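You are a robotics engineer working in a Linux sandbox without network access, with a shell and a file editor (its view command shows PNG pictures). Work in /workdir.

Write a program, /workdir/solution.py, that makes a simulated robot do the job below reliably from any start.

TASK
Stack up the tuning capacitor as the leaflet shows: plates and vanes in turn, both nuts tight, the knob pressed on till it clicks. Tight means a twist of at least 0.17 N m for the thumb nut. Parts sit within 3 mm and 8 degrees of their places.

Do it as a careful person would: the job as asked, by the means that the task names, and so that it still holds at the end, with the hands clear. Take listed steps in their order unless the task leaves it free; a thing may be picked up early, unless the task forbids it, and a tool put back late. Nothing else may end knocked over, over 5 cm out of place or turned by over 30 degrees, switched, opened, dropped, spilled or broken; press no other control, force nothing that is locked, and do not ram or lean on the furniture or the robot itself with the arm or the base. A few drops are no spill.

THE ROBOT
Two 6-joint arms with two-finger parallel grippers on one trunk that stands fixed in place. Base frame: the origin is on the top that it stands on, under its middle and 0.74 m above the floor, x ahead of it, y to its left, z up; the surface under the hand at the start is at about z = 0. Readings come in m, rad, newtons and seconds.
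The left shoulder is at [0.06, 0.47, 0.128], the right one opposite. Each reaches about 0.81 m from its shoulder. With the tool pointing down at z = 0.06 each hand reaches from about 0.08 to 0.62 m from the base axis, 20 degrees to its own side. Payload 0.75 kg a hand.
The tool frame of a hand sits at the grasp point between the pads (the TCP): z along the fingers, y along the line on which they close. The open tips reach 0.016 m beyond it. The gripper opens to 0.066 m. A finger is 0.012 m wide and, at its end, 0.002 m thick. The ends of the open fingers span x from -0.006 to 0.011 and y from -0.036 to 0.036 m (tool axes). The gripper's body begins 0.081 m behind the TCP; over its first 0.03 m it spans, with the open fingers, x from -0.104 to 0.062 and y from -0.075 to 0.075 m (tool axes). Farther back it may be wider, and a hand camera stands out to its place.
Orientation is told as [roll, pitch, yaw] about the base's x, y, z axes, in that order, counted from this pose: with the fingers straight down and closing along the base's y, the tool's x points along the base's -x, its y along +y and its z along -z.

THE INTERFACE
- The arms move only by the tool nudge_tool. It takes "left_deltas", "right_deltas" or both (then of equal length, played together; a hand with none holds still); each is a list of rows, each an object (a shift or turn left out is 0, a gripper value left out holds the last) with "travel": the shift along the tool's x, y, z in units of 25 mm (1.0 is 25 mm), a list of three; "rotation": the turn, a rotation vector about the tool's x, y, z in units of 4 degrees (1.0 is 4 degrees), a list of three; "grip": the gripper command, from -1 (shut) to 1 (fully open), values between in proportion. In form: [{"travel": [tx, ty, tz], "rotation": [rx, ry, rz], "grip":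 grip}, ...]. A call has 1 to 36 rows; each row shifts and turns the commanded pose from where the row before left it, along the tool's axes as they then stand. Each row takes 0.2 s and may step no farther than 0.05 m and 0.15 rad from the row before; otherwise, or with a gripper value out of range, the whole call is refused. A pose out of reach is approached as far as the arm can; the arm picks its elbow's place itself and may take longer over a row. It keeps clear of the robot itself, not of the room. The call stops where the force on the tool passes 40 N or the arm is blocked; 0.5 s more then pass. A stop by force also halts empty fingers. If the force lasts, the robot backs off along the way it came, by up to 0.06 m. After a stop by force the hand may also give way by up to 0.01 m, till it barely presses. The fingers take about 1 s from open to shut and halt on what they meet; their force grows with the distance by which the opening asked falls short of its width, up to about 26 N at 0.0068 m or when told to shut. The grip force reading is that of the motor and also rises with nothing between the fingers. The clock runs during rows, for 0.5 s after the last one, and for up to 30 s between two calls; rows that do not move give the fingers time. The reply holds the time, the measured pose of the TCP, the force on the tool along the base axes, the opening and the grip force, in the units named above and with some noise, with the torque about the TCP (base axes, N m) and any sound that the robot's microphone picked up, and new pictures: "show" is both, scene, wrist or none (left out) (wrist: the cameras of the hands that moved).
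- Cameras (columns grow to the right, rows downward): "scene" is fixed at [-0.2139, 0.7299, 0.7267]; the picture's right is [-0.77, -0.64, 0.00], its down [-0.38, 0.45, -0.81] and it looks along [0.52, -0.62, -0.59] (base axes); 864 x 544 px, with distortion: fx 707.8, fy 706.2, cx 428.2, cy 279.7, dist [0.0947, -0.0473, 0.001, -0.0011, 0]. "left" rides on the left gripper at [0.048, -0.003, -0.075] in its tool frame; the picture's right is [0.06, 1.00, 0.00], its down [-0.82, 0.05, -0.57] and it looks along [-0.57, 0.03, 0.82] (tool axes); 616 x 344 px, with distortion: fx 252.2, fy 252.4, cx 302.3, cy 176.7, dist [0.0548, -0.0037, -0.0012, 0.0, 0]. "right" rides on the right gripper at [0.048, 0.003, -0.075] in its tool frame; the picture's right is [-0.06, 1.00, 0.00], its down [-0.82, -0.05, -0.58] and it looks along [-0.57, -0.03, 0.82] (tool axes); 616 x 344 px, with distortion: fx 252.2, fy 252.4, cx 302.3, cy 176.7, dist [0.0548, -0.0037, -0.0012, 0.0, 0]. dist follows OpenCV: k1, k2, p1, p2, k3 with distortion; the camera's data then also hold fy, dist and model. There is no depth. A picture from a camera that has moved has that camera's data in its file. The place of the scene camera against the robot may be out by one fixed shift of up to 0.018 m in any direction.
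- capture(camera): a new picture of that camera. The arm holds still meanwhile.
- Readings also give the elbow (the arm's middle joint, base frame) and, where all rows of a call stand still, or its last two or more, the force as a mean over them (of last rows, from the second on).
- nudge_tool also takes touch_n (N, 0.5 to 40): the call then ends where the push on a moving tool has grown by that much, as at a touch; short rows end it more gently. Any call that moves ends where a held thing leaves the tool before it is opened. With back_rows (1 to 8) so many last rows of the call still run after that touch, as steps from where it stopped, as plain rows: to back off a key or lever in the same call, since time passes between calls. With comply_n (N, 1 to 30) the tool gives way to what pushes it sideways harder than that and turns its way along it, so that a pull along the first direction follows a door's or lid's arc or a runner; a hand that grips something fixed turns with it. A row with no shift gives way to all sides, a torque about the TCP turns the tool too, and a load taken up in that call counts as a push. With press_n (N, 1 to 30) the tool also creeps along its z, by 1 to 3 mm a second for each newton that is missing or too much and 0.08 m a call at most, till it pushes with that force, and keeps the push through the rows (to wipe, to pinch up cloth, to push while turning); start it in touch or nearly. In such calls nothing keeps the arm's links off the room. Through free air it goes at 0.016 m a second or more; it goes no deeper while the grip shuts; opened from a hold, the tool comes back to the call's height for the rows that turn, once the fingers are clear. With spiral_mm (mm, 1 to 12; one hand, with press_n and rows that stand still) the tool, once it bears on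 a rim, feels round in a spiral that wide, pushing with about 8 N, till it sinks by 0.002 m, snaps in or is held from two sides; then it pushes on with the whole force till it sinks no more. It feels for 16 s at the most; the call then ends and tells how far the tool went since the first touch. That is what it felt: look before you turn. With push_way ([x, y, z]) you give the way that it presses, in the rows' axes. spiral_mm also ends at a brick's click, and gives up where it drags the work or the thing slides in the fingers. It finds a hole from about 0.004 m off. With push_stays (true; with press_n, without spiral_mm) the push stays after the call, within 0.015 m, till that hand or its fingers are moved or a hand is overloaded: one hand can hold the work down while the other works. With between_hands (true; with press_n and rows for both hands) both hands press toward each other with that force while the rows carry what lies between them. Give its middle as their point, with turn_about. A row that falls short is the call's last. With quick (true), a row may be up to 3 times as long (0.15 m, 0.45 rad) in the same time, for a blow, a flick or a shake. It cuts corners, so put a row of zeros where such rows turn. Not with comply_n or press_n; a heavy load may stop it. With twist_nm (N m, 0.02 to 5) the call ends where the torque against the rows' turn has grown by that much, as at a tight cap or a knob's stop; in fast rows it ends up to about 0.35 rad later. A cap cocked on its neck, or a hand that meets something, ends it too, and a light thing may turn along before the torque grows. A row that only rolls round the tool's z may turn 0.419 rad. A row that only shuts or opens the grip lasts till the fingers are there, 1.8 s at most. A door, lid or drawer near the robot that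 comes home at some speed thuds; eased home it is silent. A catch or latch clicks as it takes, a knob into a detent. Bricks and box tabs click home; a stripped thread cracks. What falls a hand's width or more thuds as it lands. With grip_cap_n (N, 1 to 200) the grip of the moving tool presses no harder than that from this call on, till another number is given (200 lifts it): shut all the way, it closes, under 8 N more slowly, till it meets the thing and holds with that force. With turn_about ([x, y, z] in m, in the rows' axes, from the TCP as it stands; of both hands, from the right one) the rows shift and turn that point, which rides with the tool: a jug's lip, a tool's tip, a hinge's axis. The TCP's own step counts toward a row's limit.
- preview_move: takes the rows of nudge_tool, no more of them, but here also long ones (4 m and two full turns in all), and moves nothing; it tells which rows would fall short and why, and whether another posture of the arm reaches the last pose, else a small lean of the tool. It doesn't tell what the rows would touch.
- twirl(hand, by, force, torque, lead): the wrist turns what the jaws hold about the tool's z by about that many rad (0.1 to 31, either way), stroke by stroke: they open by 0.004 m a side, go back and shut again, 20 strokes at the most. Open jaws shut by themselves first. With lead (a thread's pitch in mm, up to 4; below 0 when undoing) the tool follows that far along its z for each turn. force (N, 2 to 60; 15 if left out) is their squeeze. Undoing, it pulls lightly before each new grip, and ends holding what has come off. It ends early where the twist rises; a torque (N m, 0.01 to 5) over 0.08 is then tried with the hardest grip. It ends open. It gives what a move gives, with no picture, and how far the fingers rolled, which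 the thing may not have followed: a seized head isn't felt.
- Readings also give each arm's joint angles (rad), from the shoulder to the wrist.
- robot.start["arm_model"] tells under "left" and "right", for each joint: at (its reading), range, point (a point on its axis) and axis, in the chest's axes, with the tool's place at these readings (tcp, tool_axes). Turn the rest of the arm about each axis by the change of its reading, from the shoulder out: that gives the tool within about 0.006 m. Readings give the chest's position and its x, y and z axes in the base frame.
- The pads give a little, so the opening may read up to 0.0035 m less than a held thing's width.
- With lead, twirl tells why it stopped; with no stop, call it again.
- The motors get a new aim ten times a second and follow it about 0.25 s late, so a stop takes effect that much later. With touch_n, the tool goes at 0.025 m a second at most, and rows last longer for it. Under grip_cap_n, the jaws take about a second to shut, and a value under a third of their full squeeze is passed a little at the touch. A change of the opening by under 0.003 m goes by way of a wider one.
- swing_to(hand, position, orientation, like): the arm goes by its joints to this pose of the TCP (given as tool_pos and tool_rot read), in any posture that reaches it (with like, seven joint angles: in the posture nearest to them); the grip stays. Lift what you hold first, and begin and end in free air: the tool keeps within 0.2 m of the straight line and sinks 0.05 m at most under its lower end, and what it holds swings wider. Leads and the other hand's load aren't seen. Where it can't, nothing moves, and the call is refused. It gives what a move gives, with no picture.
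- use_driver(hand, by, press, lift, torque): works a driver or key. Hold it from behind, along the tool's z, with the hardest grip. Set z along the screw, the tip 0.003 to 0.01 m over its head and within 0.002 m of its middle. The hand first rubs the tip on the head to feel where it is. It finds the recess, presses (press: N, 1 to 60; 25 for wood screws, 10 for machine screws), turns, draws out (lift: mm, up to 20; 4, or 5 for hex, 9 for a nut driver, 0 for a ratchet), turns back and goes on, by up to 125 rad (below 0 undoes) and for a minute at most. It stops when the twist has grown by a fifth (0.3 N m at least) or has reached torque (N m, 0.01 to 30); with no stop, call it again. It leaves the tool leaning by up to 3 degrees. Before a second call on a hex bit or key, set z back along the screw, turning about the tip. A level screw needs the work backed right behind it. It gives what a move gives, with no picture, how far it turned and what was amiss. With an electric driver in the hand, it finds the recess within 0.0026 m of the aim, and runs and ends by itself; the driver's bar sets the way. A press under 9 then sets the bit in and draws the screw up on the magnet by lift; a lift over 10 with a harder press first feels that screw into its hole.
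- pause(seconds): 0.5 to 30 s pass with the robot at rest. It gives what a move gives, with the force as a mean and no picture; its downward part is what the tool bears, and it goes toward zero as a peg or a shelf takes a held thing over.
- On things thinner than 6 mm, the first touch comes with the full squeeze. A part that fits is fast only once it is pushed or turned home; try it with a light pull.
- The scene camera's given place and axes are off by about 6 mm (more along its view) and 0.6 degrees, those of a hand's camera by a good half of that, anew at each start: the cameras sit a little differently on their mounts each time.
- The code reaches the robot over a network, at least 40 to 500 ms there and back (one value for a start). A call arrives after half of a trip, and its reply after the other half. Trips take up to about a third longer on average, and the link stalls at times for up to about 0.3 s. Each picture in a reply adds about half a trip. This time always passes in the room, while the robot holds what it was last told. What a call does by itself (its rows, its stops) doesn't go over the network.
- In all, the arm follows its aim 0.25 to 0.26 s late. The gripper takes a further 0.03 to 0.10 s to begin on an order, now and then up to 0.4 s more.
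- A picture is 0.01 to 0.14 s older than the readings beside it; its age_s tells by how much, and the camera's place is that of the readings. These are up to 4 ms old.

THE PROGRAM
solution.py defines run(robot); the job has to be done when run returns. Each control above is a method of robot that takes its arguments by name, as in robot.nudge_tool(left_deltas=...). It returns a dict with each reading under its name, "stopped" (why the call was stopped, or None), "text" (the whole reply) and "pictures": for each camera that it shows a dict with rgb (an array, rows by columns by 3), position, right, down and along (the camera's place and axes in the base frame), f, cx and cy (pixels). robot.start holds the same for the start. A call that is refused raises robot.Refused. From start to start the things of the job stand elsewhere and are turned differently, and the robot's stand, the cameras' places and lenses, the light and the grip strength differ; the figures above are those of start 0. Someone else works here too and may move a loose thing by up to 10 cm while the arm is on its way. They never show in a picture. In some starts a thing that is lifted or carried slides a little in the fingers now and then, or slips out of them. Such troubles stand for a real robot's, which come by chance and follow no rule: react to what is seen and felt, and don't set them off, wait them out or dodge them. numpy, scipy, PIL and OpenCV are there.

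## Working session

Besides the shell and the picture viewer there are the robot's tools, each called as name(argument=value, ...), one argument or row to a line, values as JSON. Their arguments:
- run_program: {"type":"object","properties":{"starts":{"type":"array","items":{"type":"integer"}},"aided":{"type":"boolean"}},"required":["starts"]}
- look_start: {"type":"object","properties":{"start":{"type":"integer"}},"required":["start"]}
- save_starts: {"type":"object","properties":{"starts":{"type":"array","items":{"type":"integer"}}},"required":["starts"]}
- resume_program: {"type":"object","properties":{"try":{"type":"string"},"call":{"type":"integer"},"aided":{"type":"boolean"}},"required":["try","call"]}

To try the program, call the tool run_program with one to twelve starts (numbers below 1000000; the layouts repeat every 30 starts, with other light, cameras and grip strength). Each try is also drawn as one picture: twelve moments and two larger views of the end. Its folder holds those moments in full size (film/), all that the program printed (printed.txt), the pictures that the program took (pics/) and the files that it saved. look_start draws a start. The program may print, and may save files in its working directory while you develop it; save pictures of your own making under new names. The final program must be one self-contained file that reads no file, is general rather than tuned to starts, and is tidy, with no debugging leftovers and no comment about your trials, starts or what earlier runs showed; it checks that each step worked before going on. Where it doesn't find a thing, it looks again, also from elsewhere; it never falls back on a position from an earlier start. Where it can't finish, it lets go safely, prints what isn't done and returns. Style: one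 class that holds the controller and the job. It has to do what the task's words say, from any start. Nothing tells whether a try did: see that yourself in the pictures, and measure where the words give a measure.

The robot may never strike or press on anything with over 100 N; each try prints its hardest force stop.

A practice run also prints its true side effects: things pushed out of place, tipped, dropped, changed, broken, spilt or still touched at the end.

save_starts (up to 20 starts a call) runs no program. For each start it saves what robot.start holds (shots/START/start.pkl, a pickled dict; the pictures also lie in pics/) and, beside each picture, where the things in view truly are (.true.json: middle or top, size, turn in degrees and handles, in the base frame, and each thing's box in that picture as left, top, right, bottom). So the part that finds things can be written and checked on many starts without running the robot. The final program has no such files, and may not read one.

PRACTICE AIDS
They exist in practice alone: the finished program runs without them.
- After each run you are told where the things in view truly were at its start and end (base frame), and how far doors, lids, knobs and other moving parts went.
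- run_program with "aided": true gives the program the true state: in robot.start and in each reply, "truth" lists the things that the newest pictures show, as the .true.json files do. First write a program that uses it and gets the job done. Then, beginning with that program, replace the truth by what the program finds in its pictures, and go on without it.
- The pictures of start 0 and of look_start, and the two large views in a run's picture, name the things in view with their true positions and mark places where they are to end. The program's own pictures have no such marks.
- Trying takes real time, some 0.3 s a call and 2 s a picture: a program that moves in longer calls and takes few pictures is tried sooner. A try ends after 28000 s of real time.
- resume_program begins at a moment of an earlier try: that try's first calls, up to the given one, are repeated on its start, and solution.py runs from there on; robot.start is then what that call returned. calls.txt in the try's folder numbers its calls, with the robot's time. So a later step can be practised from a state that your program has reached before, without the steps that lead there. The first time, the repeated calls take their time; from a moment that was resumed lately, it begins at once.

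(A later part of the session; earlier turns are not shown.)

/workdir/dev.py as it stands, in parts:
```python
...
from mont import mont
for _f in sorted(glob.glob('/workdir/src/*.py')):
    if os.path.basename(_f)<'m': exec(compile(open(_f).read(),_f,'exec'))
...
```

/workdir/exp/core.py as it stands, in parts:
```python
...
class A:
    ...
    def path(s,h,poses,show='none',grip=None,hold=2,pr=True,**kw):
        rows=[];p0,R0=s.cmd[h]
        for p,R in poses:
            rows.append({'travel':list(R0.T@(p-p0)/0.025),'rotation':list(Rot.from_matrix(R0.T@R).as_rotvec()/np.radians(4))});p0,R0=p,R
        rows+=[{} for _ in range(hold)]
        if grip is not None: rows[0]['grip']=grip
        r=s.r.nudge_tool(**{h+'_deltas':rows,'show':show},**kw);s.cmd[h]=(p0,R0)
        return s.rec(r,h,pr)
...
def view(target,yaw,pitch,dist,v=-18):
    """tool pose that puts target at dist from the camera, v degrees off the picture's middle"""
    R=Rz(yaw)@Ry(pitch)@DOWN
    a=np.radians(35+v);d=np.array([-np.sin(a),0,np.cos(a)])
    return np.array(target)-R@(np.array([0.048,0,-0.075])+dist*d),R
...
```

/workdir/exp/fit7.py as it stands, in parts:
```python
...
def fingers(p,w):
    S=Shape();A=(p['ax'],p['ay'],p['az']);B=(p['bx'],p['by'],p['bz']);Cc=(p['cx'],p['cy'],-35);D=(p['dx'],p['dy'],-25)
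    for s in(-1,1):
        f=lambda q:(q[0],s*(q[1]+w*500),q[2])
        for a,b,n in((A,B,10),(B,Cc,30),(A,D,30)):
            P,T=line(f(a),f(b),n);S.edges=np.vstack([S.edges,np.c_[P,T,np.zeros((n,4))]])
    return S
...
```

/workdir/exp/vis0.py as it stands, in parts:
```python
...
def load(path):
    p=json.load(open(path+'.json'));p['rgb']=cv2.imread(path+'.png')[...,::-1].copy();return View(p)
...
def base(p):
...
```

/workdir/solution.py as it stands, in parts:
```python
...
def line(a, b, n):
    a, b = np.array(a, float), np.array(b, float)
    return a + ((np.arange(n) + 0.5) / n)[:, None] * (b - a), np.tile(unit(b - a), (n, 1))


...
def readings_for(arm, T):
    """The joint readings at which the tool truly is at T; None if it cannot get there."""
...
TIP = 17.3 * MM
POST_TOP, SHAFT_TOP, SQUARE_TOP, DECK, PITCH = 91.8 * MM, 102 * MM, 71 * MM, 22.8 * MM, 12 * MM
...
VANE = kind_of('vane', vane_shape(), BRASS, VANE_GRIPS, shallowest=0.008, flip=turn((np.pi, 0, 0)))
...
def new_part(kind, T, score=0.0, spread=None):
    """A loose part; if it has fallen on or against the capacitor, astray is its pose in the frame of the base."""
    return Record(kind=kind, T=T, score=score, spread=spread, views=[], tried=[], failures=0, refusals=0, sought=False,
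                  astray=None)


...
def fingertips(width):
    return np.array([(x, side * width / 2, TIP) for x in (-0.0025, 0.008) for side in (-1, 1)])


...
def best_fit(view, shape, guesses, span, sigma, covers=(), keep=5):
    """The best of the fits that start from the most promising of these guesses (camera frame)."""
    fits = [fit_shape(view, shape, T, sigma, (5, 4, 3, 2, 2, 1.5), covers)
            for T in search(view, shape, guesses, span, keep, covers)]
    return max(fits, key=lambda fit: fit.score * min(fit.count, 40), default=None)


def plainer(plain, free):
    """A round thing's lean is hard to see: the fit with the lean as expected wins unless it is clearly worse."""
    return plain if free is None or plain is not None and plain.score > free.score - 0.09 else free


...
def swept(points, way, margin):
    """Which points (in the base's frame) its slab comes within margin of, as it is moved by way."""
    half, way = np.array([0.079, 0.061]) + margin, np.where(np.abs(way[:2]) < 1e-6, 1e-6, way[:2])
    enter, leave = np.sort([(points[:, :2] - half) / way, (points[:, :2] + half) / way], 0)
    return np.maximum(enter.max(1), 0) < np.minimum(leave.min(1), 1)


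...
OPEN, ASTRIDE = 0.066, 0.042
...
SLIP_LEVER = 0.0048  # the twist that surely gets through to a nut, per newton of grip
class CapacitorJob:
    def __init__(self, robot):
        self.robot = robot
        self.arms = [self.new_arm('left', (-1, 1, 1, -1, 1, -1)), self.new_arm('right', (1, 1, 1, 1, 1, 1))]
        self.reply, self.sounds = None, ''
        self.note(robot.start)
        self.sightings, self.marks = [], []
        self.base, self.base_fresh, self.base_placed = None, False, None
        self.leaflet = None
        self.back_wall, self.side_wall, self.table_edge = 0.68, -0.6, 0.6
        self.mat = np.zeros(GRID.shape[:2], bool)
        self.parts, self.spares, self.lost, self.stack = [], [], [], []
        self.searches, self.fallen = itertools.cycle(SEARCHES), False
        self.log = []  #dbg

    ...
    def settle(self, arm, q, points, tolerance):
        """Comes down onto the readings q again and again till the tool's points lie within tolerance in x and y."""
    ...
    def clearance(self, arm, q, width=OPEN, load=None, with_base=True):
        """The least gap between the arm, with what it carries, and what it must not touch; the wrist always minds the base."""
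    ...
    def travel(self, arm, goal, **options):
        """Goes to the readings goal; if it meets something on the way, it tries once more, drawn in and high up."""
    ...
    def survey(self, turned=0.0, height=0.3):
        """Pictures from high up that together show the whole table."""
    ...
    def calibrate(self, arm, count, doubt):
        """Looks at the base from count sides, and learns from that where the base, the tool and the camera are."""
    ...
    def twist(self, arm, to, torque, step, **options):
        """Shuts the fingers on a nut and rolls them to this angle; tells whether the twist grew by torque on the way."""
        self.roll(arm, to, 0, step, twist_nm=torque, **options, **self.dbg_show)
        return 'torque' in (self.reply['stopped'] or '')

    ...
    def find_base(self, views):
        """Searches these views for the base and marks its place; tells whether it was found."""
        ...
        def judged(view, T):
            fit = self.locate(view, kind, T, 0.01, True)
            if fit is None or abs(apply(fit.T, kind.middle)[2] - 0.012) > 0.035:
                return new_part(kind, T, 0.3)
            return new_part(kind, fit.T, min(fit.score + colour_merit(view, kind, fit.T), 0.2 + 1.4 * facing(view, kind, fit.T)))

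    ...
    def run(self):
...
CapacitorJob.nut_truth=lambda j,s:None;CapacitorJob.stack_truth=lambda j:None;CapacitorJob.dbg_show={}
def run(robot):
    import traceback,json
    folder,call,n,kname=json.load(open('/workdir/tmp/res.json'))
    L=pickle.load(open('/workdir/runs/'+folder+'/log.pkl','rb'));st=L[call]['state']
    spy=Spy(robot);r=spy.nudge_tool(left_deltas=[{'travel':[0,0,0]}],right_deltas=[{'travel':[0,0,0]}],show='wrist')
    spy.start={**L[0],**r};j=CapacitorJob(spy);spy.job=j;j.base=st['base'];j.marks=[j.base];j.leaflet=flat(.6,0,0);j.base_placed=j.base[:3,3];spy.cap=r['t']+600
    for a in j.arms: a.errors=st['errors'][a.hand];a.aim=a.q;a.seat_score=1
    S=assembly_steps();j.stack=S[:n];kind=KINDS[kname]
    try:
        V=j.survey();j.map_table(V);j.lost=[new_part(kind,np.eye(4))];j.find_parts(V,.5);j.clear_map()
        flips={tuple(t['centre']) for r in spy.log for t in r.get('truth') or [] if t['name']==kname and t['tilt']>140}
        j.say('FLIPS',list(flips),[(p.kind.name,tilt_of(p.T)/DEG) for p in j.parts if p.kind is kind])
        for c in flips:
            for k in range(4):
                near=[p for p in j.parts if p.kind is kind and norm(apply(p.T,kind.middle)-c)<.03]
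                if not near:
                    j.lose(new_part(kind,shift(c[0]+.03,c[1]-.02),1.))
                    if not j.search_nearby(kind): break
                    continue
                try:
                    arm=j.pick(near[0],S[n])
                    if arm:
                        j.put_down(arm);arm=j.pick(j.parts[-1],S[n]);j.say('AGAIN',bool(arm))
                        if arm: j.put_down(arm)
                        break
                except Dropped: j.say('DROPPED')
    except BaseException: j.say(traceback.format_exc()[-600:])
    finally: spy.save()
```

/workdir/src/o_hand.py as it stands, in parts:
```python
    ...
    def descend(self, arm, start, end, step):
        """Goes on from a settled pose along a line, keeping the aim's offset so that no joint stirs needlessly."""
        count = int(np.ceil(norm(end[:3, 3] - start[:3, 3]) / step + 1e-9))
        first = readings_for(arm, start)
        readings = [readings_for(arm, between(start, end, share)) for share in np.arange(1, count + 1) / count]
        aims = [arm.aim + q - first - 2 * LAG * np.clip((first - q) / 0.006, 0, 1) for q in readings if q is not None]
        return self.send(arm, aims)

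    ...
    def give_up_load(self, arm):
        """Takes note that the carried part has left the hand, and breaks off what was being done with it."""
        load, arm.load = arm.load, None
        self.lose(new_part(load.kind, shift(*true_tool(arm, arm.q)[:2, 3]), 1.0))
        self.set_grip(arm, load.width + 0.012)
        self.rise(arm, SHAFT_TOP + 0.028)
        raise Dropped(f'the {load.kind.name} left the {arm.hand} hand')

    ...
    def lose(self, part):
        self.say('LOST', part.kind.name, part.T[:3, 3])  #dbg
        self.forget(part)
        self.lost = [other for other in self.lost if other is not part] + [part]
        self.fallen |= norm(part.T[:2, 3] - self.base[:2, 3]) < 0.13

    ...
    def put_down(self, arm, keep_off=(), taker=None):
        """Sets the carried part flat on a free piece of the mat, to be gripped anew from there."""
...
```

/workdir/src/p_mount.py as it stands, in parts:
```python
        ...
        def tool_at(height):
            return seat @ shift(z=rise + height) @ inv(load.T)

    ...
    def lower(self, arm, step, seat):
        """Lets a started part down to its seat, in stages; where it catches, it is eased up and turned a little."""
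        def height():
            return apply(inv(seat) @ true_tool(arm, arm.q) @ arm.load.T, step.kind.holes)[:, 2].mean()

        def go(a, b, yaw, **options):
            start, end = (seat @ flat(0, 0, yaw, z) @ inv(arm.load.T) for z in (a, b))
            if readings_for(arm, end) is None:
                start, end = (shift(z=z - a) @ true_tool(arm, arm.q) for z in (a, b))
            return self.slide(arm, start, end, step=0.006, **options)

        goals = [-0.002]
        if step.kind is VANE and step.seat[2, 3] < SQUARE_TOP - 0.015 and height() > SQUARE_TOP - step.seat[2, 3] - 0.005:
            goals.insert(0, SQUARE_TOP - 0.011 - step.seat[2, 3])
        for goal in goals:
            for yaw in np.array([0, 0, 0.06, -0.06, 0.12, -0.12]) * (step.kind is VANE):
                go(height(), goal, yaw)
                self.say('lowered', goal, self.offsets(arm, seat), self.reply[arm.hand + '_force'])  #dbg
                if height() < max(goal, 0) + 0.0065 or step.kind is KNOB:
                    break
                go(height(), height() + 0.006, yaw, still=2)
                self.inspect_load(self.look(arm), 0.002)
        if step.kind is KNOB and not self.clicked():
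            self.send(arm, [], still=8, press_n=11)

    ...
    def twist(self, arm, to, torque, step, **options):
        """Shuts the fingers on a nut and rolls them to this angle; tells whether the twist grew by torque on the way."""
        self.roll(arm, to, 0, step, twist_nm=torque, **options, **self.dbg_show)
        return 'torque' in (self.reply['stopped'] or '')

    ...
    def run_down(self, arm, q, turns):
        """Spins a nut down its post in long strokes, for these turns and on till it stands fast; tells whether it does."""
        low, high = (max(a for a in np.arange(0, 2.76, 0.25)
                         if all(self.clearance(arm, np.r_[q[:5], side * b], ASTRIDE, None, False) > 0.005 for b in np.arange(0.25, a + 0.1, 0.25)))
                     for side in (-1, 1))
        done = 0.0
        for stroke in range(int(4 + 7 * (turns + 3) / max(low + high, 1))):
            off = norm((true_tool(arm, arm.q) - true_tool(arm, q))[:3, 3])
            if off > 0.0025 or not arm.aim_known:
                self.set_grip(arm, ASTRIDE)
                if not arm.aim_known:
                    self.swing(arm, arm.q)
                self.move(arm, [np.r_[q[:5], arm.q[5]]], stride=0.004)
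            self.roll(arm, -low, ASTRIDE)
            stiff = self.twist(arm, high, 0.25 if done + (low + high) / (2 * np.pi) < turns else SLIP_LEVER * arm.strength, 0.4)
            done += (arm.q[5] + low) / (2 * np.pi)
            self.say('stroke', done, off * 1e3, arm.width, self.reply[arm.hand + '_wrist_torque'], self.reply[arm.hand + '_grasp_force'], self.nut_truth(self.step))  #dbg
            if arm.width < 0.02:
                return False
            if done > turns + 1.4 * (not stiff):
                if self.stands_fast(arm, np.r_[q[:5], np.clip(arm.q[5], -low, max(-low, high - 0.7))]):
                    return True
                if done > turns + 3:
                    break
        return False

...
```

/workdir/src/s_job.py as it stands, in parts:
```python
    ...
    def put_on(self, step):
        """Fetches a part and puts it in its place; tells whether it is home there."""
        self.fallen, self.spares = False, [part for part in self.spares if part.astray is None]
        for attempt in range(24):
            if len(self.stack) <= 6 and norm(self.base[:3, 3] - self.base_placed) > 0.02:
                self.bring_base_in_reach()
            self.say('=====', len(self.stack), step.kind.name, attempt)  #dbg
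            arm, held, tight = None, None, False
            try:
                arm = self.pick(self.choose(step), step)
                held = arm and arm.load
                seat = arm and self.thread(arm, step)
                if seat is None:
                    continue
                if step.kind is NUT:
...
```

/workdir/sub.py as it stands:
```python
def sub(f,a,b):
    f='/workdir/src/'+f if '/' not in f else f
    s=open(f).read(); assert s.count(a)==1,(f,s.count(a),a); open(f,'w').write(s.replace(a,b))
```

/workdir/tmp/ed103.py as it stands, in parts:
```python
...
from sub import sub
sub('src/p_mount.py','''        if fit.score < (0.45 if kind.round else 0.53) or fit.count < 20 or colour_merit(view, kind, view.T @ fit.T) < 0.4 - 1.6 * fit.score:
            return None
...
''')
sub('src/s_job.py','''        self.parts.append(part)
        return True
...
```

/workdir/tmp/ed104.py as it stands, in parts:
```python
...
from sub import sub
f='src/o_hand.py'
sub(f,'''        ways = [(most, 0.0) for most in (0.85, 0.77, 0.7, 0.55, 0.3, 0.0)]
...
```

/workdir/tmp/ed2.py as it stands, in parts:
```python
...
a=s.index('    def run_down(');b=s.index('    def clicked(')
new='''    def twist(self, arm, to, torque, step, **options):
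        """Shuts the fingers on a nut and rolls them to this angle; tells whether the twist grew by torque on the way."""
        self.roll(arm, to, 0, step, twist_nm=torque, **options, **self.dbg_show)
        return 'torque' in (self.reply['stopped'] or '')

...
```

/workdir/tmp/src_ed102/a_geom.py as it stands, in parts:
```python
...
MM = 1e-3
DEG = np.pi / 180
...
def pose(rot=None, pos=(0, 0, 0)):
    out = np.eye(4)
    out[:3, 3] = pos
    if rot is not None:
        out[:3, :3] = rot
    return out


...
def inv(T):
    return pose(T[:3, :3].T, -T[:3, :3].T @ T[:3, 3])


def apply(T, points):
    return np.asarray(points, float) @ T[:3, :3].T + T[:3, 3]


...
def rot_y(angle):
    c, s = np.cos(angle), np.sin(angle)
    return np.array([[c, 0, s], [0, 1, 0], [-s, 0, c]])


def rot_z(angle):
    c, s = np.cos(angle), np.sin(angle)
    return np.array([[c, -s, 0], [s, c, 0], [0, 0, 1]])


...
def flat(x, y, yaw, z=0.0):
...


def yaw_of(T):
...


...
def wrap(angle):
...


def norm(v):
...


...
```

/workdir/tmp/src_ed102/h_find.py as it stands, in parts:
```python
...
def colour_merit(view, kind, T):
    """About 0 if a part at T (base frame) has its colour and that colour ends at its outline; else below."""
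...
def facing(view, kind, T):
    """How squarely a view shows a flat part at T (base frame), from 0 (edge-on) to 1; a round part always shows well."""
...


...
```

```bash
cd /workdir; cp -r src tmp/src_ed104; cat > final.py <<'E'
import glob,re,ast,sys
s=''.join(open(f).read() for f in sorted(glob.glob('/workdir/src/*.py')))
s=''.join(l for l in s.splitlines(True) if not l.rstrip().endswith('#dbg')).replace(', **self.dbg_show','')
s=re.sub(r'\n\n\n+(    [^\n])',r'\n\n\1',s).rstrip('\n')+'\n\n\ndef run(robot):\n    CapacitorJob(robot).run()\n'
open('/workdir/solution.py','w').write(s);t=ast.parse(s)
for w in ('dbg','.say','self.log','.tag','truth','open(','pickle','.all '): 
    if w in s: print('LEFTOVER',w,[l for l in s.splitlines() if w in l][:3])
names=[n.name for n in ast.walk(t) if isinstance(n,ast.FunctionDef)]+[x.id for n in t.body if isinstance(n,ast.Assign) for x in ast.walk(n.targets[0]) if isinstance(x,ast.Name)]+[a.asname or a.name for n in t.body if isinstance(n,(ast.Import,ast.ImportFrom)) for a in n.names]
used={n.id for n in ast.walk(t) if isinstance(n,ast.Name) and isinstance(n.ctx,ast.Load)}|{n.attr for n in ast.walk(t) if isinstance(n,ast.Attribute) and isinstance(n.ctx,ast.Load)}
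print('unused',[n for n in names if n not in used])
print('attrs never read',{n.attr for n in ast.walk(t) if isinstance(n,ast.Attribute)}-used,{k.arg for n in ast.walk(t) if isinstance(n,ast.Call) and getattr(n.func,'id','') in('Record','dict') for k in n.keywords}-used)
for f in ast.walk(t):
    if isinstance(f,ast.FunctionDef):
        ld={n.id for n in ast.walk(f) if isinstance(n,ast.Name) and isinstance(n.ctx,ast.Load)}
        un=({n.id for n in ast.walk(f) if isinstance(n,ast.Name)}|{a.arg for a in f.args.args})-ld-{'_','self'}
        if un: print('local unused',f.name,un)
L=s.splitlines();print(len(L),'lines; >120:',sum(len(l)>120 for l in L),'>130:',sum(len(l)>130 for l in L))
E
python final.py; head -40 solution.py; python -m pyflakes --version; python -m black --version; cat tmp/t35.py
```

```text
unused ['wrap', '__init__']
attrs never read set() {None}
local unused run_down {'stroke'}
local unused put_on {'attempt'}
2461 lines; >120: 74 >130: 12
"""Stacks up the tuning capacitor: plates and vanes in turn, end plate, collar, two thumb nuts, knob."""
import contextlib
import itertools
from types import SimpleNamespace as Record

import cv2
import numpy as np
from scipy.optimize import least_squares
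from scipy.spatial.transform import Rotation

MM = 1e-3
DEG = np.pi / 180
UP = np.array([0.0, 0.0, 1.0])
DOWN = np.diag([-1.0, 1.0, -1.0])
Unfinished, Dropped = RuntimeError, InterruptedError


# ---------------------------------------------------------------- poses (4 x 4 matrices)

def pose(rot=None, pos=(0, 0, 0)):
    out = np.eye(4)
    out[:3, 3] = pos
    if rot is not None:
        out[:3, :3] = rot
    return out


def shift(x=0.0, y=0.0, z=0.0):
    return pose(None, (x, y, z))


def inv(T):
    return pose(T[:3, :3].T, -T[:3, :3].T @ T[:3, 3])


def apply(T, points):
    return np.asarray(points, float) @ T[:3, :3].T + T[:3, 3]


def turn(vector):
exec(open('tmp/v.py').read())
st=pickle.load(open('shots/0/start.pkl','rb'));CapacitorJob.say=lambda s,*a:print(*a) if a[0] in('astray','grasp') else None
j=CapacitorJob(Record(start=st));S=assembly_steps();j.stack=S[:2];j.base=flat(.3,.35,0);j.leaflet=flat(.6,0,0);j.mat[:]=True
V=[j.wrist_view(a,st) for a in j.arms];j.parts=[new_part(PLATE,flat(.3,.2,0)),new_part(NUT,flat(.2,.3,0))]
for kind in (PLATE,END_PLATE):
    t=time.process_time();p=j.astray_in(V,kind);print(p is None,time.process_time()-t)
for kind in (PLATE,VANE,END_PLATE):
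    p=new_part(kind,j.base@pose(turn((1.5,0,0)),(0,0,.08)));p.astray=inv(j.base)@p.T;print(j.sight_part(V[0],p,.45));j.plan_grasp(p,S[2]);j.lose(p);j.lose(p)
    print(len(j.lost),j.fallen,[round(tilt_of(T),2) for T in twins(kind,np.eye(4))])
j.find_parts(V,.5);print([(p.kind.name,round(p.score,2)) for p in j.parts])
python3.13: No module named pyflakes
python3.13: No module named black
```

```bash
cd /workdir; awk 'length>120 && !/#dbg$/ {f=FILENAME; sub("src/","",f); print substr(f,1,1) FNR ":" $0}' src/*.py; grep -n "def wrap" -A4 src/a_geom.py
```

```text
b167:    for radius, count, z, facing in ((12.1, 44, 13, 1), (12.1, 24, 4, -1), (6.8, 28, 0, -1), (3.33, 18, 13, 0), (3.33, 14, 0, 0)):
c114:    score = np.average(np.minimum(strength / 8, 1) * np.exp(-0.5 * (offset / 0.7) ** 2), weights=1 / np.maximum(alike, 4))
d91:    need = 8 * max(np.linalg.norm(steps[:, :3], axis=1).max() / stride, np.linalg.norm(steps[:, 3:], axis=1).max() / sweep)
e16:    """Grips across a sheet that lies between two heights (mm); each reaches in over the edge at x, y, along a heading."""
e17:    return [Record(T=flat(x * MM, y * MM, heading, (z0 + z1) / 2 * MM) @ pose(rot_y(np.pi / 2) @ rot_z(side * np.pi / 2))
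e56:               + pinch_grips(3.2, 4.3, [(x, 21.7, -np.pi / 2) for x in (0, -12, 12, -24, 24)] + [(x, -22.6, np.pi / 2) for x in (-27, 27)]))
e58:                   + pinch_grips(0, 8, [(x, *edge) for x in (0, -24, 24) for edge in ((14, -np.pi / 2), (-40, np.pi / 2))]))
e63:END_PLATE = kind_of('end plate', end_plate_shape(), WHITE, END_PLATE_GRIPS, POSTS, shallowest=0.005, plunge=0.027, started=0.0135)
e68:KNOB = round_kind('knob', round_shape(18.6, 0.5, 20, 0), BLACK, 37.4, 6, 13, shallowest=0.014, most_lean=6 * DEG, started=0.002)
e144:    """Centres and radii in the tool frame: eight for the fingers, four for their rail and camera, four for the wrist."""
g7:SURVEY = ((0.22, 0.4, -2.62), (0.38, 0.4, -2.62), (0.3, 0.1, -1.05), (0.45, 0.4, 0.52), (0.38, 0.4, 1.05), (0.38, 0.2, 2.09))
g34:        edges = [np.c_[LEAFLET_DEPTH * (rise - 1), 0 * rise + s * (LEAFLET_HALF + margin), LEAFLET_HEIGHT * rise] for s in (-1, 1)]
h42:    inside, around = (body > 0) & (view.clear > 0), (distance > 1.5) & (distance < 2.5 + np.sqrt(body.sum()) / 4) & (view.clear > 0)
h89:        scores = cv2.GaussianBlur(match * above.allowed, (0, 0), 0.5 * size) - cv2.GaussianBlur(match, (0, 0), 1.4 * size)
h94:    return [Record(view=above.view, T=flat(*above.grid[cell][:2], yaws[cell]) @ shift(*-kind.middle[:2]), merit=scores[cell])
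h99:    """How squarely a view shows a flat part at T (base frame), from 0 (edge-on) to 1; a round part always shows well."""
h103:# ---------------------------------------------------------------- finding a flat part in any attitude, in several views at once
h106:VOXELS = np.stack(np.meshgrid(np.arange(-20, 56), np.arange(-50, 51), np.arange(-50, 51), indexing='ij')[::-1], -1) * VOXEL
h111:    """The view at half its size; the edges of these shapes (camera frame) and those far from a kind's colour count for little."""
h178:    """A part's pose, fitted in all views at once, with the share of its edges that they show; all in the frame of the base."""
h182:        fits = [fit_shape(view, kind.shape, inv(view.T) @ T, sigma, (reach,), [(capacitor, inv(view.T))]) for view in views]
m31:                      seat_score=0.0, errors=np.zeros(21), q=q, aim=q, aim_known=False, width=0.0, strength=15.0, load=None)
m88:        rows = [{'travel': [0, 0, 0]}] * (grip is not None) + [{'rotation': [0, 0, float(to - arm.aim[5]) / count / (4 * DEG)]}] * count
m144:        """The least gap between the arm, with what it carries, and what it must not touch; the wrist always minds the base."""
n24:            poses = [pose(rot_z(heading * arm.side + turned) @ DOWN, (x, y * arm.side, height)) for x, y, heading in SURVEY]
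n25:            readings = [q for q in (readings_for(arm, T) for T in poses) if q is not None and self.clearance(arm, q) > 0.02]
n125:            yaws = (0,) if kind.round else yaw_of(T if T[2, 2] > 0 else T @ pose(kind.flip)) + np.array([-0.09, 0, 0.09])
n131:        covers = [(stacked_shape(self.stack) if norm(middle - self.base[:3, 3]) < 0.12 else BASE.shape, back @ self.base)]
n160:        if seen is None or seen.score < least or seen.score + colour_merit(view, part.kind, seen.T) < part.kind.least_score - 0.08:
n213:        guesses = [inv(seat) @ shift(z=z) @ turned_about(load.T, contact, turn(tip)) for tip in tips for z in (-doubt / 2, doubt / 2)]
n216:            fit = plainer(best_fit(view, load.kind.shape, guesses[:2], 3 + doubt * 3500, [0.003] * 3 + [0.005] * 3), fit)
o24:                cost = 300 * max(0, 0.005 - gap) + 0.1 * abs(q[5]) + 3 * max(0, 0.75 - q[2]) + 3 * max(0, abs(q[5]) - 2.7)
o30:        """All grips of a part with the leans that the hand may take, cheapest first; after a miss the fingers go in closer."""
o70:                room = min(self.clearance(arm, q, option.opening, with_base=False) for q in ends) - 0.003 * part.refusals
o77:                         + 0.1 * abs(q[5]) + 3 * max(0, 0.75 - q[2]) + 0.15 * norm(q - arm.q) + self.landing_cost(part, option))
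o227:        for grip, pitch in itertools.product((grip for grip in load.kind.grips if not grip.on_part), (-0.7, -0.45, -0.2, 0.2, 0.45, 0.7)):
o230:            gap = min(hand_gap(opposite @ shift(z=z), width, fingers) for z, width in ((0, grip.width), (0, OPEN), (-0.015, OPEN)))
o235:                    stops = [(one, readings_for(one, at @ shift(z=z))) for one, at in ((arm, T), (taker, T @ opposite)) for z in (0, -0.08)]
o238:                                + 20 * max(0, 0.14 - norm((T - self.base)[:2, 3])) + 0.2 * max(abs(q[3]) for _, q in stops))
o241:        return next((option for option in options if all(self.clearance(one, q) > 0.03 for one, q in option.stops)), None)
o260:        if q is not None and self.settle(taker, q, np.array([(0, 0, TIP)]), 0.0015) and self.descend(taker, before, goal, 0.004):
o285:                + 15 * np.maximum(0, radius + 0.022 - room) + 3 * np.maximum(0, 0.09 - self.beyond_room(spots + 0.05 * UP))
o296:            lowest = min(lowest_point(Record(kind=load.kind, T=pose(rot) @ load.T)), (fingertips(load.width) @ rot[2]).min())
p20:                self.travel(arm, readings_for(arm, tool_at(0.012)) - (0, 0.035, 0, 0, 0, 0) if high is None else high, still=0)
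p31:                self.put_down(arm, [apply(self.base, corner) for corner in itertools.product((-0.08, 0.08), (-0.08, 0.08), [0])])
p58:            return np.linalg.norm(apply(self.base @ step.seat, step.kind.holes * 0.75)[:, :2] - arm.shoulder[:2], axis=1).min()
p77:        if step.kind is VANE and step.seat[2, 3] < SQUARE_TOP - 0.015 and height() > SQUARE_TOP - step.seat[2, 3] - 0.005:
p92:        return width + max((0.016, 0.012, 0.009), key=lambda more: min(hand_gap(T, width + more, pins), 0.002) + more / 10)
p107:        fits = [fit_shape(view, kind.shape, seat @ shift(z=z), (0.0006, 0.0006, 0.003, 0.04, 0.04, 0.05), (3, 2, 1.5)) for z in heights]
p110:                     for yaw in (-0.3, -0.15, 0.15, 0.3) for z in heights[np.abs(heights + step.seat[2, 3] - SQUARE_TOP) < 0.006]]
p146:        """Readings with the hand upright over a step's seat and its tips at height; heading counts from the base's x."""
p151:        return min(readings, key=lambda q: abs(q[5]) - 20 * min(self.clearance(arm, q, ASTRIDE, None, False), 0.02), default=None)
p154:        """Shuts the fingers on a nut and rolls them to this angle; tells whether the twist grew by torque on the way."""
p173:        """Spins a nut down its post in long strokes, for these turns and on till it stands fast; tells whether it does."""
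p175:                         if all(self.clearance(arm, np.r_[q[:5], side * b], ASTRIDE, None, False) > 0.005 for b in np.arange(0.25, a + 0.1, 0.25)))
p186:            stiff = self.twist(arm, high, 0.25 if done + (low + high) / (2 * np.pi) < turns else SLIP_LEVER * arm.strength, 0.4)
q53:        """How many parts would have to change hands with the base at T; a pin that no arm reaches counts for far more."""
q82:                cost += 1.2 * len(blocking) + 0.04 * swept(things, local, 0).sum() + 0.01 * swept(things, local, 0.008).sum()
q89:        """A grip low on the square shaft that can draw the base along way, if possible with the flats of the fingers."""
q92:        for arm, quarter, askew, pitch in itertools.product(self.arms, range(4), (0, -0.3, 0.3), np.arange(-4, 5) * 0.14):
q101:                cost = (2 * abs(pitch) + 1.5 * abs(askew) + 3 * abs(unit(way) @ T[:3, 0]) ** 2 + 3 * max(0, 0.75 - path[0][2])
r15:        return wanted - sum(thing is not None and thing.kind is kind for thing in self.parts + [arm.load for arm in self.arms])
r47:            return new_part(kind, fit.T, min(fit.score + colour_merit(view, kind, fit.T), 0.2 + 1.4 * facing(view, kind, fit.T)))
r53:            others = [above.view for above in aboves if above.view is not place.view and open_at(above, middle, kind.radius)]
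r54:            others = [judged(view, place.T) for view in sorted(others, key=lambda view: norm(view.T[:3, 3] - middle))[:2]]
r61:        """A flat part that these views show in any attitude, rather on the capacitor than beside it; None if there is none."""
r72:        others = [(step.kind, step.seat) for step in self.stack] + [(part.kind, inv(self.base) @ part.T) for part in self.parts]
s26:            if (turned is None or self.find_base(self.survey(turned))) and all(self.calibrate(arm, 2, 0.02) for arm in arms):
s73:        return any(self.finds_more(kind, self.survey(*next(self.searches)), 0.5) or self.take_spare(kind, 0.35) for _ in SEARCHES)
s79:            return (20 if plan is None else plan.total) + 2 * part.failures - part.score - 50 * (part.astray is not None)
s89:        """Sees to it that a part that was let go on its pins is home; tells whether it is, or None if it is not on them."""
s135:                if not (self.search_capacitor(step.kind) or self.search_nearby(step.kind) or self.search_table(step.kind)):
s170:            faults.append(f'{trouble}; still to go on: ' + ', '.join(step.kind.name for step in steps[len(self.stack):]))
s172:        print('Not done: ' + '; '.join(faults) if faults else 'The capacitor is stacked, both nuts are tight and the knob has clicked.')
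78:def wrap(angle):
79-    return (angle + np.pi) % (2 * np.pi) - np.pi
80-
81-
82-def norm(v):
```

```bash
cd /workdir; cat > tmp/ed105.py <<'E'
import glob,sys,ast
sys.path.insert(0,'/workdir')
from sub import sub
F={f[4]:f for f in glob.glob('src/*.py')}
def br(line,marker):
    k=line.rindex(marker);st=[]
    for i,c in enumerate(line[:k]):
        if c in '([{': st.append(i)
        elif c in ')]}' and st: st.pop()
    ind=st[-1]+1 if st else len(line)-len(line.lstrip())
    return line[:k].rstrip()+'\n'+' '*ind+line[k:]
B={'b167':'(3.33, 18','c114':'weights=','d91':'np.linalg.norm(steps[:, 3:]','e56':'+ [(x, -22.6','e58':'for edge in','e63':'plunge=','e68':'most_lean=','g7':'(0.45, 0.4,','g34':'for s in',
'h94':'merit=','h106':"indexing=",'h182':'for view in','m31':'width=0.0','n24':'for x, y, heading','n25':'if q is not None','n213':'for tip in tips','o77':'+ self.landing','o230':'for z, width','o235':'for one, at','o238':'+ 0.2 * max','o241':'if all(','o285':'+ 3 * np.max','o296':'(fingertips(load',
'p92':'key=lambda','p107':'for z in heights','p110':'for z in heights','p151':'default=None','q92':'np.arange(-4','q101':'+ 3 * max(0, 0.75','r15':'for thing in','r53':'if above.view is not','s73':'for _ in','n131':'back @ self.base'}
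D={'e16':'Grips across a sheet between two heights (mm); each reaches in over the edge at x, y, along a heading.',
'e144':'Centres and radii in the tool frame: eight for the fingers, four for rail and camera, four for the wrist.',
'h99':'How squarely a view shows a flat part at T (base frame), from 0 (edge-on) to 1; always 1 for a round part.',
'h111':"The view at half size; the edges of these shapes (camera frame) and those not of a kind's colour count little.",
'h178':"A part fitted in all views at once, scored by the share of its edges that they show; in the frame of the base.",
'm144':'The least gap between the arm, with its load, and what it must not touch; the wrist always minds the base.',
'o30':'All grips of a part with the leans of the hand, cheapest first; after a miss the fingers go in closer.',
'p146':"Readings with the hand upright over a step's seat, its tips at height; heading counts from the base's x.",
'p154':'Shuts the fingers on a nut and rolls them to this angle; tells whether the twist grew by torque.',
'p173':'Spins a nut down its post for these turns, and on till it stands fast; tells whether it does.',
'q53':'How many parts would have to change hands with the base at T; a pin out of reach counts for far more.',
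'q89':'A grip low on the square shaft that can draw the base along way, best with the flats of the fingers.',
'r61':'The flat part that these views show in any attitude, rather on the capacitor than beside it, or None.',
's89':'Sees to it that a part let go on its pins is home; tells whether it is, or None if it is not on them.'}
R={'e17':'''return [Record(T=flat(x * MM, y * MM, heading, (z0 + z1) / 2 * MM)
               @ pose(rot_y(np.pi / 2) @ rot_z(side * np.pi / 2))''',
'h42':'''inside = (body > 0) & (view.clear > 0)
around = (distance > 1.5) & (distance < 2.5 + np.sqrt(body.sum()) / 4) & (view.clear > 0)''',
'h89':'''scores = (cv2.GaussianBlur(match * above.allowed, (0, 0), 0.5 * size)
          - cv2.GaussianBlur(match, (0, 0), 1.4 * size))''',
'h103':'# ---------------------------------------------------------------- finding a flat part in any attitude',
'm88':'''rows = [{'travel': [0, 0, 0]}] * (grip is not None)
rows += [{'rotation': [0, 0, float(to - arm.aim[5]) / count / (4 * DEG)]}] * count''',
'n125':'''upward = T if kind.flip is None or T[2, 2] > 0 else T @ pose(kind.flip)
yaws = (0,) if kind.round else yaw_of(upward) + np.array([-0.09, 0, 0.09])''',
'n160':'''if (seen is None or seen.score < least
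        or seen.score + colour_merit(view, part.kind, seen.T) < part.kind.least_score - 0.08):''',
'n216':'''straight = best_fit(view, load.kind.shape, guesses[:2], 3 + doubt * 3500, [0.003] * 3 + [0.005] * 3)
fit = plainer(straight, fit)''',
'o24':'''cost = (300 * max(0, 0.005 - gap) + 3 * max(0, 0.75 - q[2])
        + 0.1 * abs(q[5]) + 3 * max(0, abs(q[5]) - 2.7))''',
'o227':'''grips = [grip for grip in load.kind.grips if not grip.on_part]
for grip, pitch in itertools.product(grips, (-0.7, -0.45, -0.2, 0.2, 0.45, 0.7)):''',
'o260':'''settled = q is not None and self.settle(taker, q, np.array([(0, 0, TIP)]), 0.0015)
if settled and self.descend(taker, before, goal, 0.004):''',
'p20':'''if high is None:
    high = readings_for(arm, tool_at(0.012)) - (0, 0.035, 0, 0, 0, 0)
self.travel(arm, high, still=0)''',
'p31':'''self.put_down(arm, apply(self.base, list(itertools.product((-0.08, 0.08), (-0.08, 0.08), [0]))))''',
'p58':'''places = apply(self.base @ step.seat, step.kind.holes * 0.75)
return np.linalg.norm(places[:, :2] - arm.shoulder[:2], axis=1).min()''',
'p77':'''square = SQUARE_TOP - step.seat[2, 3]
if step.kind is VANE and square > 0.015 and height() > square - 0.005:''',
'p186':'''free = done + (low + high) / (2 * np.pi) < turns
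stiff = self.twist(arm, high, 0.25 if free else SLIP_LEVER * arm.strength, 0.4)''',
'q82':'''cost += 1.2 * len(blocking)
cost += 0.04 * swept(things, local, 0).sum() + 0.01 * swept(things, local, 0.008).sum()''',
'r47':'''score = min(fit.score + colour_merit(view, kind, fit.T), 0.2 + 1.4 * facing(view, kind, fit.T))
return new_part(kind, fit.T, score)''',
'r54':'''others.sort(key=lambda view: norm(view.T[:3, 3] - middle))
others = [judged(view, place.T) for view in others[:2]]''',
'r72':'''others = [(step.kind, step.seat) for step in self.stack]
others += [(part.kind, inv(self.base) @ part.T) for part in self.parts]''',
's26':'''found = turned is None or self.find_base(self.survey(turned))
if found and all(self.calibrate(arm, 2, 0.02) for arm in arms):''',
's79':'''effort = 20 if plan is None else plan.total
return effort + 2 * part.failures - part.score - 50 * (part.astray is not None)''',
's135':'''searches = (self.search_capacitor, self.search_nearby, self.search_table)
if not any(look_for(step.kind) for look_for in searches):''',
's170':'''left = ', '.join(step.kind.name for step in steps[len(self.stack):])
faults.append(f'{trouble}; still to go on: {left}')''',
's172':'''print('Not done: ' + '; '.join(faults) if faults else 'Done: stacked, both nuts tight, the knob clicked on.')'''}
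for c,f in F.items():
    L=open(f).read().split('\n')
    for n,l in enumerate(L):
        key=f'{c}{n+1}';ind=l[:len(l)-len(l.lstrip())]
        if key in B: L[n]=br(l,B[key])
        if key in D: assert l.lstrip().startswith('"""');L[n]=ind+'"""'+D[key]+'"""'
        if key in R: L[n]='\n'.join(ind+x for x in R[key].split('\n'))
    open(f,'w').write('\n'.join(L))
sub('src/a_geom.py','''def wrap(angle):
    return (angle + np.pi) % (2 * np.pi) - np.pi


''','')
sub('src/p_mount.py','goals.insert(0, SQUARE_TOP - 0.011 - step.seat[2, 3])','goals.insert(0, square - 0.011)')
sub('src/p_mount.py','''        low, high = (max(a for a in np.arange(0, 2.76, 0.25)
                         if all(self.clearance(arm, np.r_[q[:5], side * b], ASTRIDE, None, False) > 0.005 for b in np.arange(0.25, a + 0.1, 0.25)))
                     for side in (-1, 1))
        done = 0.0
        for stroke in range(''','''        def room_to_roll(side):
            for angle in np.arange(0.25, 2.76, 0.25):
                if self.clearance(arm, np.r_[q[:5], side * angle], ASTRIDE, None, False) <= 0.005:
                    return angle - 0.25
            return 2.75

        low, high, done = room_to_roll(-1), room_to_roll(1), 0.0
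        for _ in range(''')
sub('src/s_job.py','''        for attempt in range(24):''','''        for _ in range(24):''')
sub('src/s_job.py','''step.kind.name, attempt)  #dbg''','''step.kind.name, _)  #dbg''')
sub('src/o_hand.py','''        load, arm.load = arm.load, None
        self.lose(new_part(load.kind''','''        load, arm.load = arm.load, None
        print(f'The {load.kind.name} slipped out of the {arm.hand} hand.')
        self.lose(new_part(load.kind''')
E
python tmp/ed105.py; python final.py; awk 'length>120' solution.py; grep -n "#" solution.py | grep -v "# -----" ; sed -n 108,200p src/h_find.py | grep -n "flip" 
```

```text
unused ['__init__']
attrs never read set() {None}
2517 lines; >120: 1 >130: 0
                room = min(self.clearance(arm, q, option.opening, with_base=False) for q in ends) - 0.003 * part.refusals
843:SEARCHES = ((0.15, 0.3), (-0.35, 0.24), (0.6, 0.24), (-0.75, 0.2), (1.0, 0.2))  # turn and height of further surveys
1093:SLIP_LEVER = 0.0048  # the twist that surely gets through to a nut, per newton of grip
```

```bash
cd /workdir; for d in runs/029_start*; do echo $d; grep -a " twist \| fast " $d/trace.txt | cut -c1-100; done | head -60
```

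```text
runs/029_start122
336 912s fast True 0.0586 21.50 (0.0600 0.0800 -0.13) ()
342 928s twist True 0.99 0.0239 (-0.0600 -0.13 0.23) ()
348 940s twist False 0.74 0.0233 (0.0600 0.0100 -0.15) ()
353 948s fast True 0.17 21.50 (0.0600 0.0200 -0.19) ()
391 1060s fast True 0.13 21.60 (0.0800 -0.0200 -0.17) ()
397 1076s twist True 0.99 0.0238 (0.0200 0.22 0.23) ()
403 1089s twist True 0.99 0.0240 (0.0600 0.0400 0.23) ()
409 1103s twist True 0.99 0.0238 (0.0700 0.11 0.25) ()
414 1111s fast True 0.16 21.60 (-0.0800 -0.0500 -0.15) ()
runs/029_start130
379 1152s fast True 0.0456 33.80 (-0.10 0.0200 -0.28) ()
385 1167s twist True 0.99 0.0233 (-0.0600 0.21 0.17) ()
391 1180s twist True 0.99 0.0236 (-0.0600 0.0700 0.27) ()
397 1193s twist True 0.99 0.0236 (0.13 0.12 0.26) ()
402 1201s fast True 0.0492 33.80 (0.0800 0.17 -0.25) ()
462 1348s fast True 0.20 33.80 (0.0500 -0.0200 -0.23) ()
468 1364s twist True 0.99 0.0234 (-0.11 0.0300 0.17) ()
474 1378s twist True 0.99 0.0235 (-0.12 0.18 0.19) ()
480 1392s twist True 0.99 0.0236 (-0.20 0.0900 0.19) ()
485 1400s fast True 0.25 33.80 (-0.0500 0.0600 -0.33) ()
runs/029_start131
311 960s fast True 0.0456 33.80 (0.13 -0.11 -0.30) ()
317 976s twist False 0.80 0.0236 (-0.0900 -0.0700 -0.12) ()
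323 990s twist False 0.55 0.0232 (-0.19 -0.0600 -0.16) ()
328 998s fast True 0.0438 33.80 (0.0400 -0.0500 -0.31) ()
659 2395s fast False 0.68 33.80 (-0.17 0.18 0.18) ()
666 2409s fast True 0.16 33.80 (-0.18 -0.11 -0.21) ()
672 2426s twist True 0.98 0.0234 (-0.0700 -0.0200 0.40) ()
678 2438s twist False 0.11 0.0236 (-0.13 0.0400 -0.20) ()
683 2445s fast True 0.0573 33.80 (-0.0800 0.0500 -0.30) ()
runs/029_start133
311 921s fast True 0.13 28.70 (0.0900 0.13 -0.15) ()
317 934s twist True 0.99 0.0239 (-0.23 0.0300 0.19) ()
323 948s twist True 0.99 0.0237 (-0.13 0.12 0.24) ()
329 962s twist True 0.98 0.0236 (-0.0500 0.17 0.24) ()
334 970s fast True 0.12 28.70 (0.0700 0.0900 -0.13) ()
396 1129s fast True 0.18 28.60 (0.0500 -0.13 -0.17) ()
402 1144s twist True 0.99 0.0239 (-0.0600 0.0600 0.25) ()
408 1157s twist True 0.99 0.0239 (0.0800 -0.0100 0.24) ()
414 1170s twist False 0.73 0.0239 (-0.13 -0.0100 -0.21) ()
419 1180s fast True 0.37 28.60 (0.13 -0.0400 -0.25) ()
runs/029_start137
347 951s fast True 0.27 33.60 (0.10 0.0200 -0.22) ()
353 963s twist True 0.99 0.0234 (-0.0200 -0.0700 0.15) ()
359 977s twist True 0.99 0.0235 (0.0100 0.0700 0.18) ()
365 991s twist True 0.99 0.0235 (-0.15 0.0500 0.20) ()
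370 999s fast True 0.14 33.60 (0.0000 -0.0600 -0.0900) ()
452 1233s fast True 0.0741 33.50 (0.0700 -0.0100 -0.21) ()
458 1245s twist False 0.74 0.0240 (0.17 -0.0400 -0.13) ()
464 1257s twist False 0.78 0.0238 (0.25 -0.0800 -0.20) ()
469 1265s fast True 0.23 33.50 (0.19 0.11 -0.31) ()
runs/029_start140
285 843s fast True 0.0764 24.60 (0.14 0.0100 -0.23) ()
291 858s twist True 0.99 0.0235 (0.30 -0.0800 0.28) ()
297 871s twist False 0.63 0.0238 (-0.15 -0.0200 -0.18) ()
302 879s fast True 0.0337 24.70 (-0.0600 -0.0300 -0.17) ()
354 1025s fast True 0.16 24.40 (0.13 0.11 -0.19) ()
360 1040s twist True 0.99 0.0240 (-0.14 -0.18 0.23) ()
366 1054s twist True 0.99 0.0236 (-0.14 -0.17 0.25) ()
```

```bash
cd /workdir; python - <<'E'
from sub import sub
sub('src/o_hand.py','''with_base=False) for q in ends) - 0.003 * part.refusals
''','''with_base=False) for q in ends)
                room -= 0.003 * part.refusals
''')
E
python tmp/t35.py | tail -12 | cut -c1-150; python final.py; python - <<'E'
import ast,builtins,symtable
s=open('/workdir/solution.py').read();g={};exec(s,g)
def walk(t):
    for x in t.get_symbols():
        if x.is_global() and x.is_referenced() and x.get_name() not in g and not hasattr(builtins,x.get_name()): print('UNDEFINED',t.get_name(),x.get_name())
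    for c in t.get_children(): walk(c)
walk(symtable.symtable(s,'s','exec'))
t=ast.parse(s);st={n.attr for n in ast.walk(t) if isinstance(n,ast.Attribute) and isinstance(n.ctx,ast.Store)}
print({n.attr for n in ast.walk(t) if isinstance(n,ast.Attribute) and getattr(n.value,'id','')=='self'}-st-set(dir(g['CapacitorJob'])))
E
cp solution.py tmp/final_v1.py; cp -r src tmp/src_v1; df -h /workdir | tail -1; free -m | head -2
```

```text
astray end plate 0.33549509425791907 0.33549509425791907 [0.3857 0.295  0.0381] 83.24437067315277 [(0.53, 204), (0.0, 0)]
False 9.219937564999999
True
grasp left 36 3.11 7.29 4.056330730376507
1 True [np.float64(3.14), np.float64(3.14), np.float64(0.0)]
True
grasp left 9 3.04 7.29 55.94366926962349
2 True [np.float64(3.14), np.float64(3.14), np.float64(0.0)]
True
grasp left 24 3.11 7.29 4.056330730376507
3 True [np.float64(3.14), np.float64(3.14), np.float64(0.0)]
[('plate', 0.0), ('thumb nut', 0.0), ('end plate', np.float64(0.56)), ('plate', np.float64(0.87)), ('vane', np.float64(0.98)), ('vane', np.float64(0.9
unused ['__init__']
attrs never read set() {None}
2518 lines; >120: 0 >130: 0
UNDEFINED top d
UNDEFINED top side
UNDEFINED top a
UNDEFINED top x
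UNDEFINED top edge
UNDEFINED top n
set()
/dev/vda        252G  2.2G   79G   3% /
               total        used        free      shared  buff/cache   available
Mem:            3984         393        3498          13         318        3590
```

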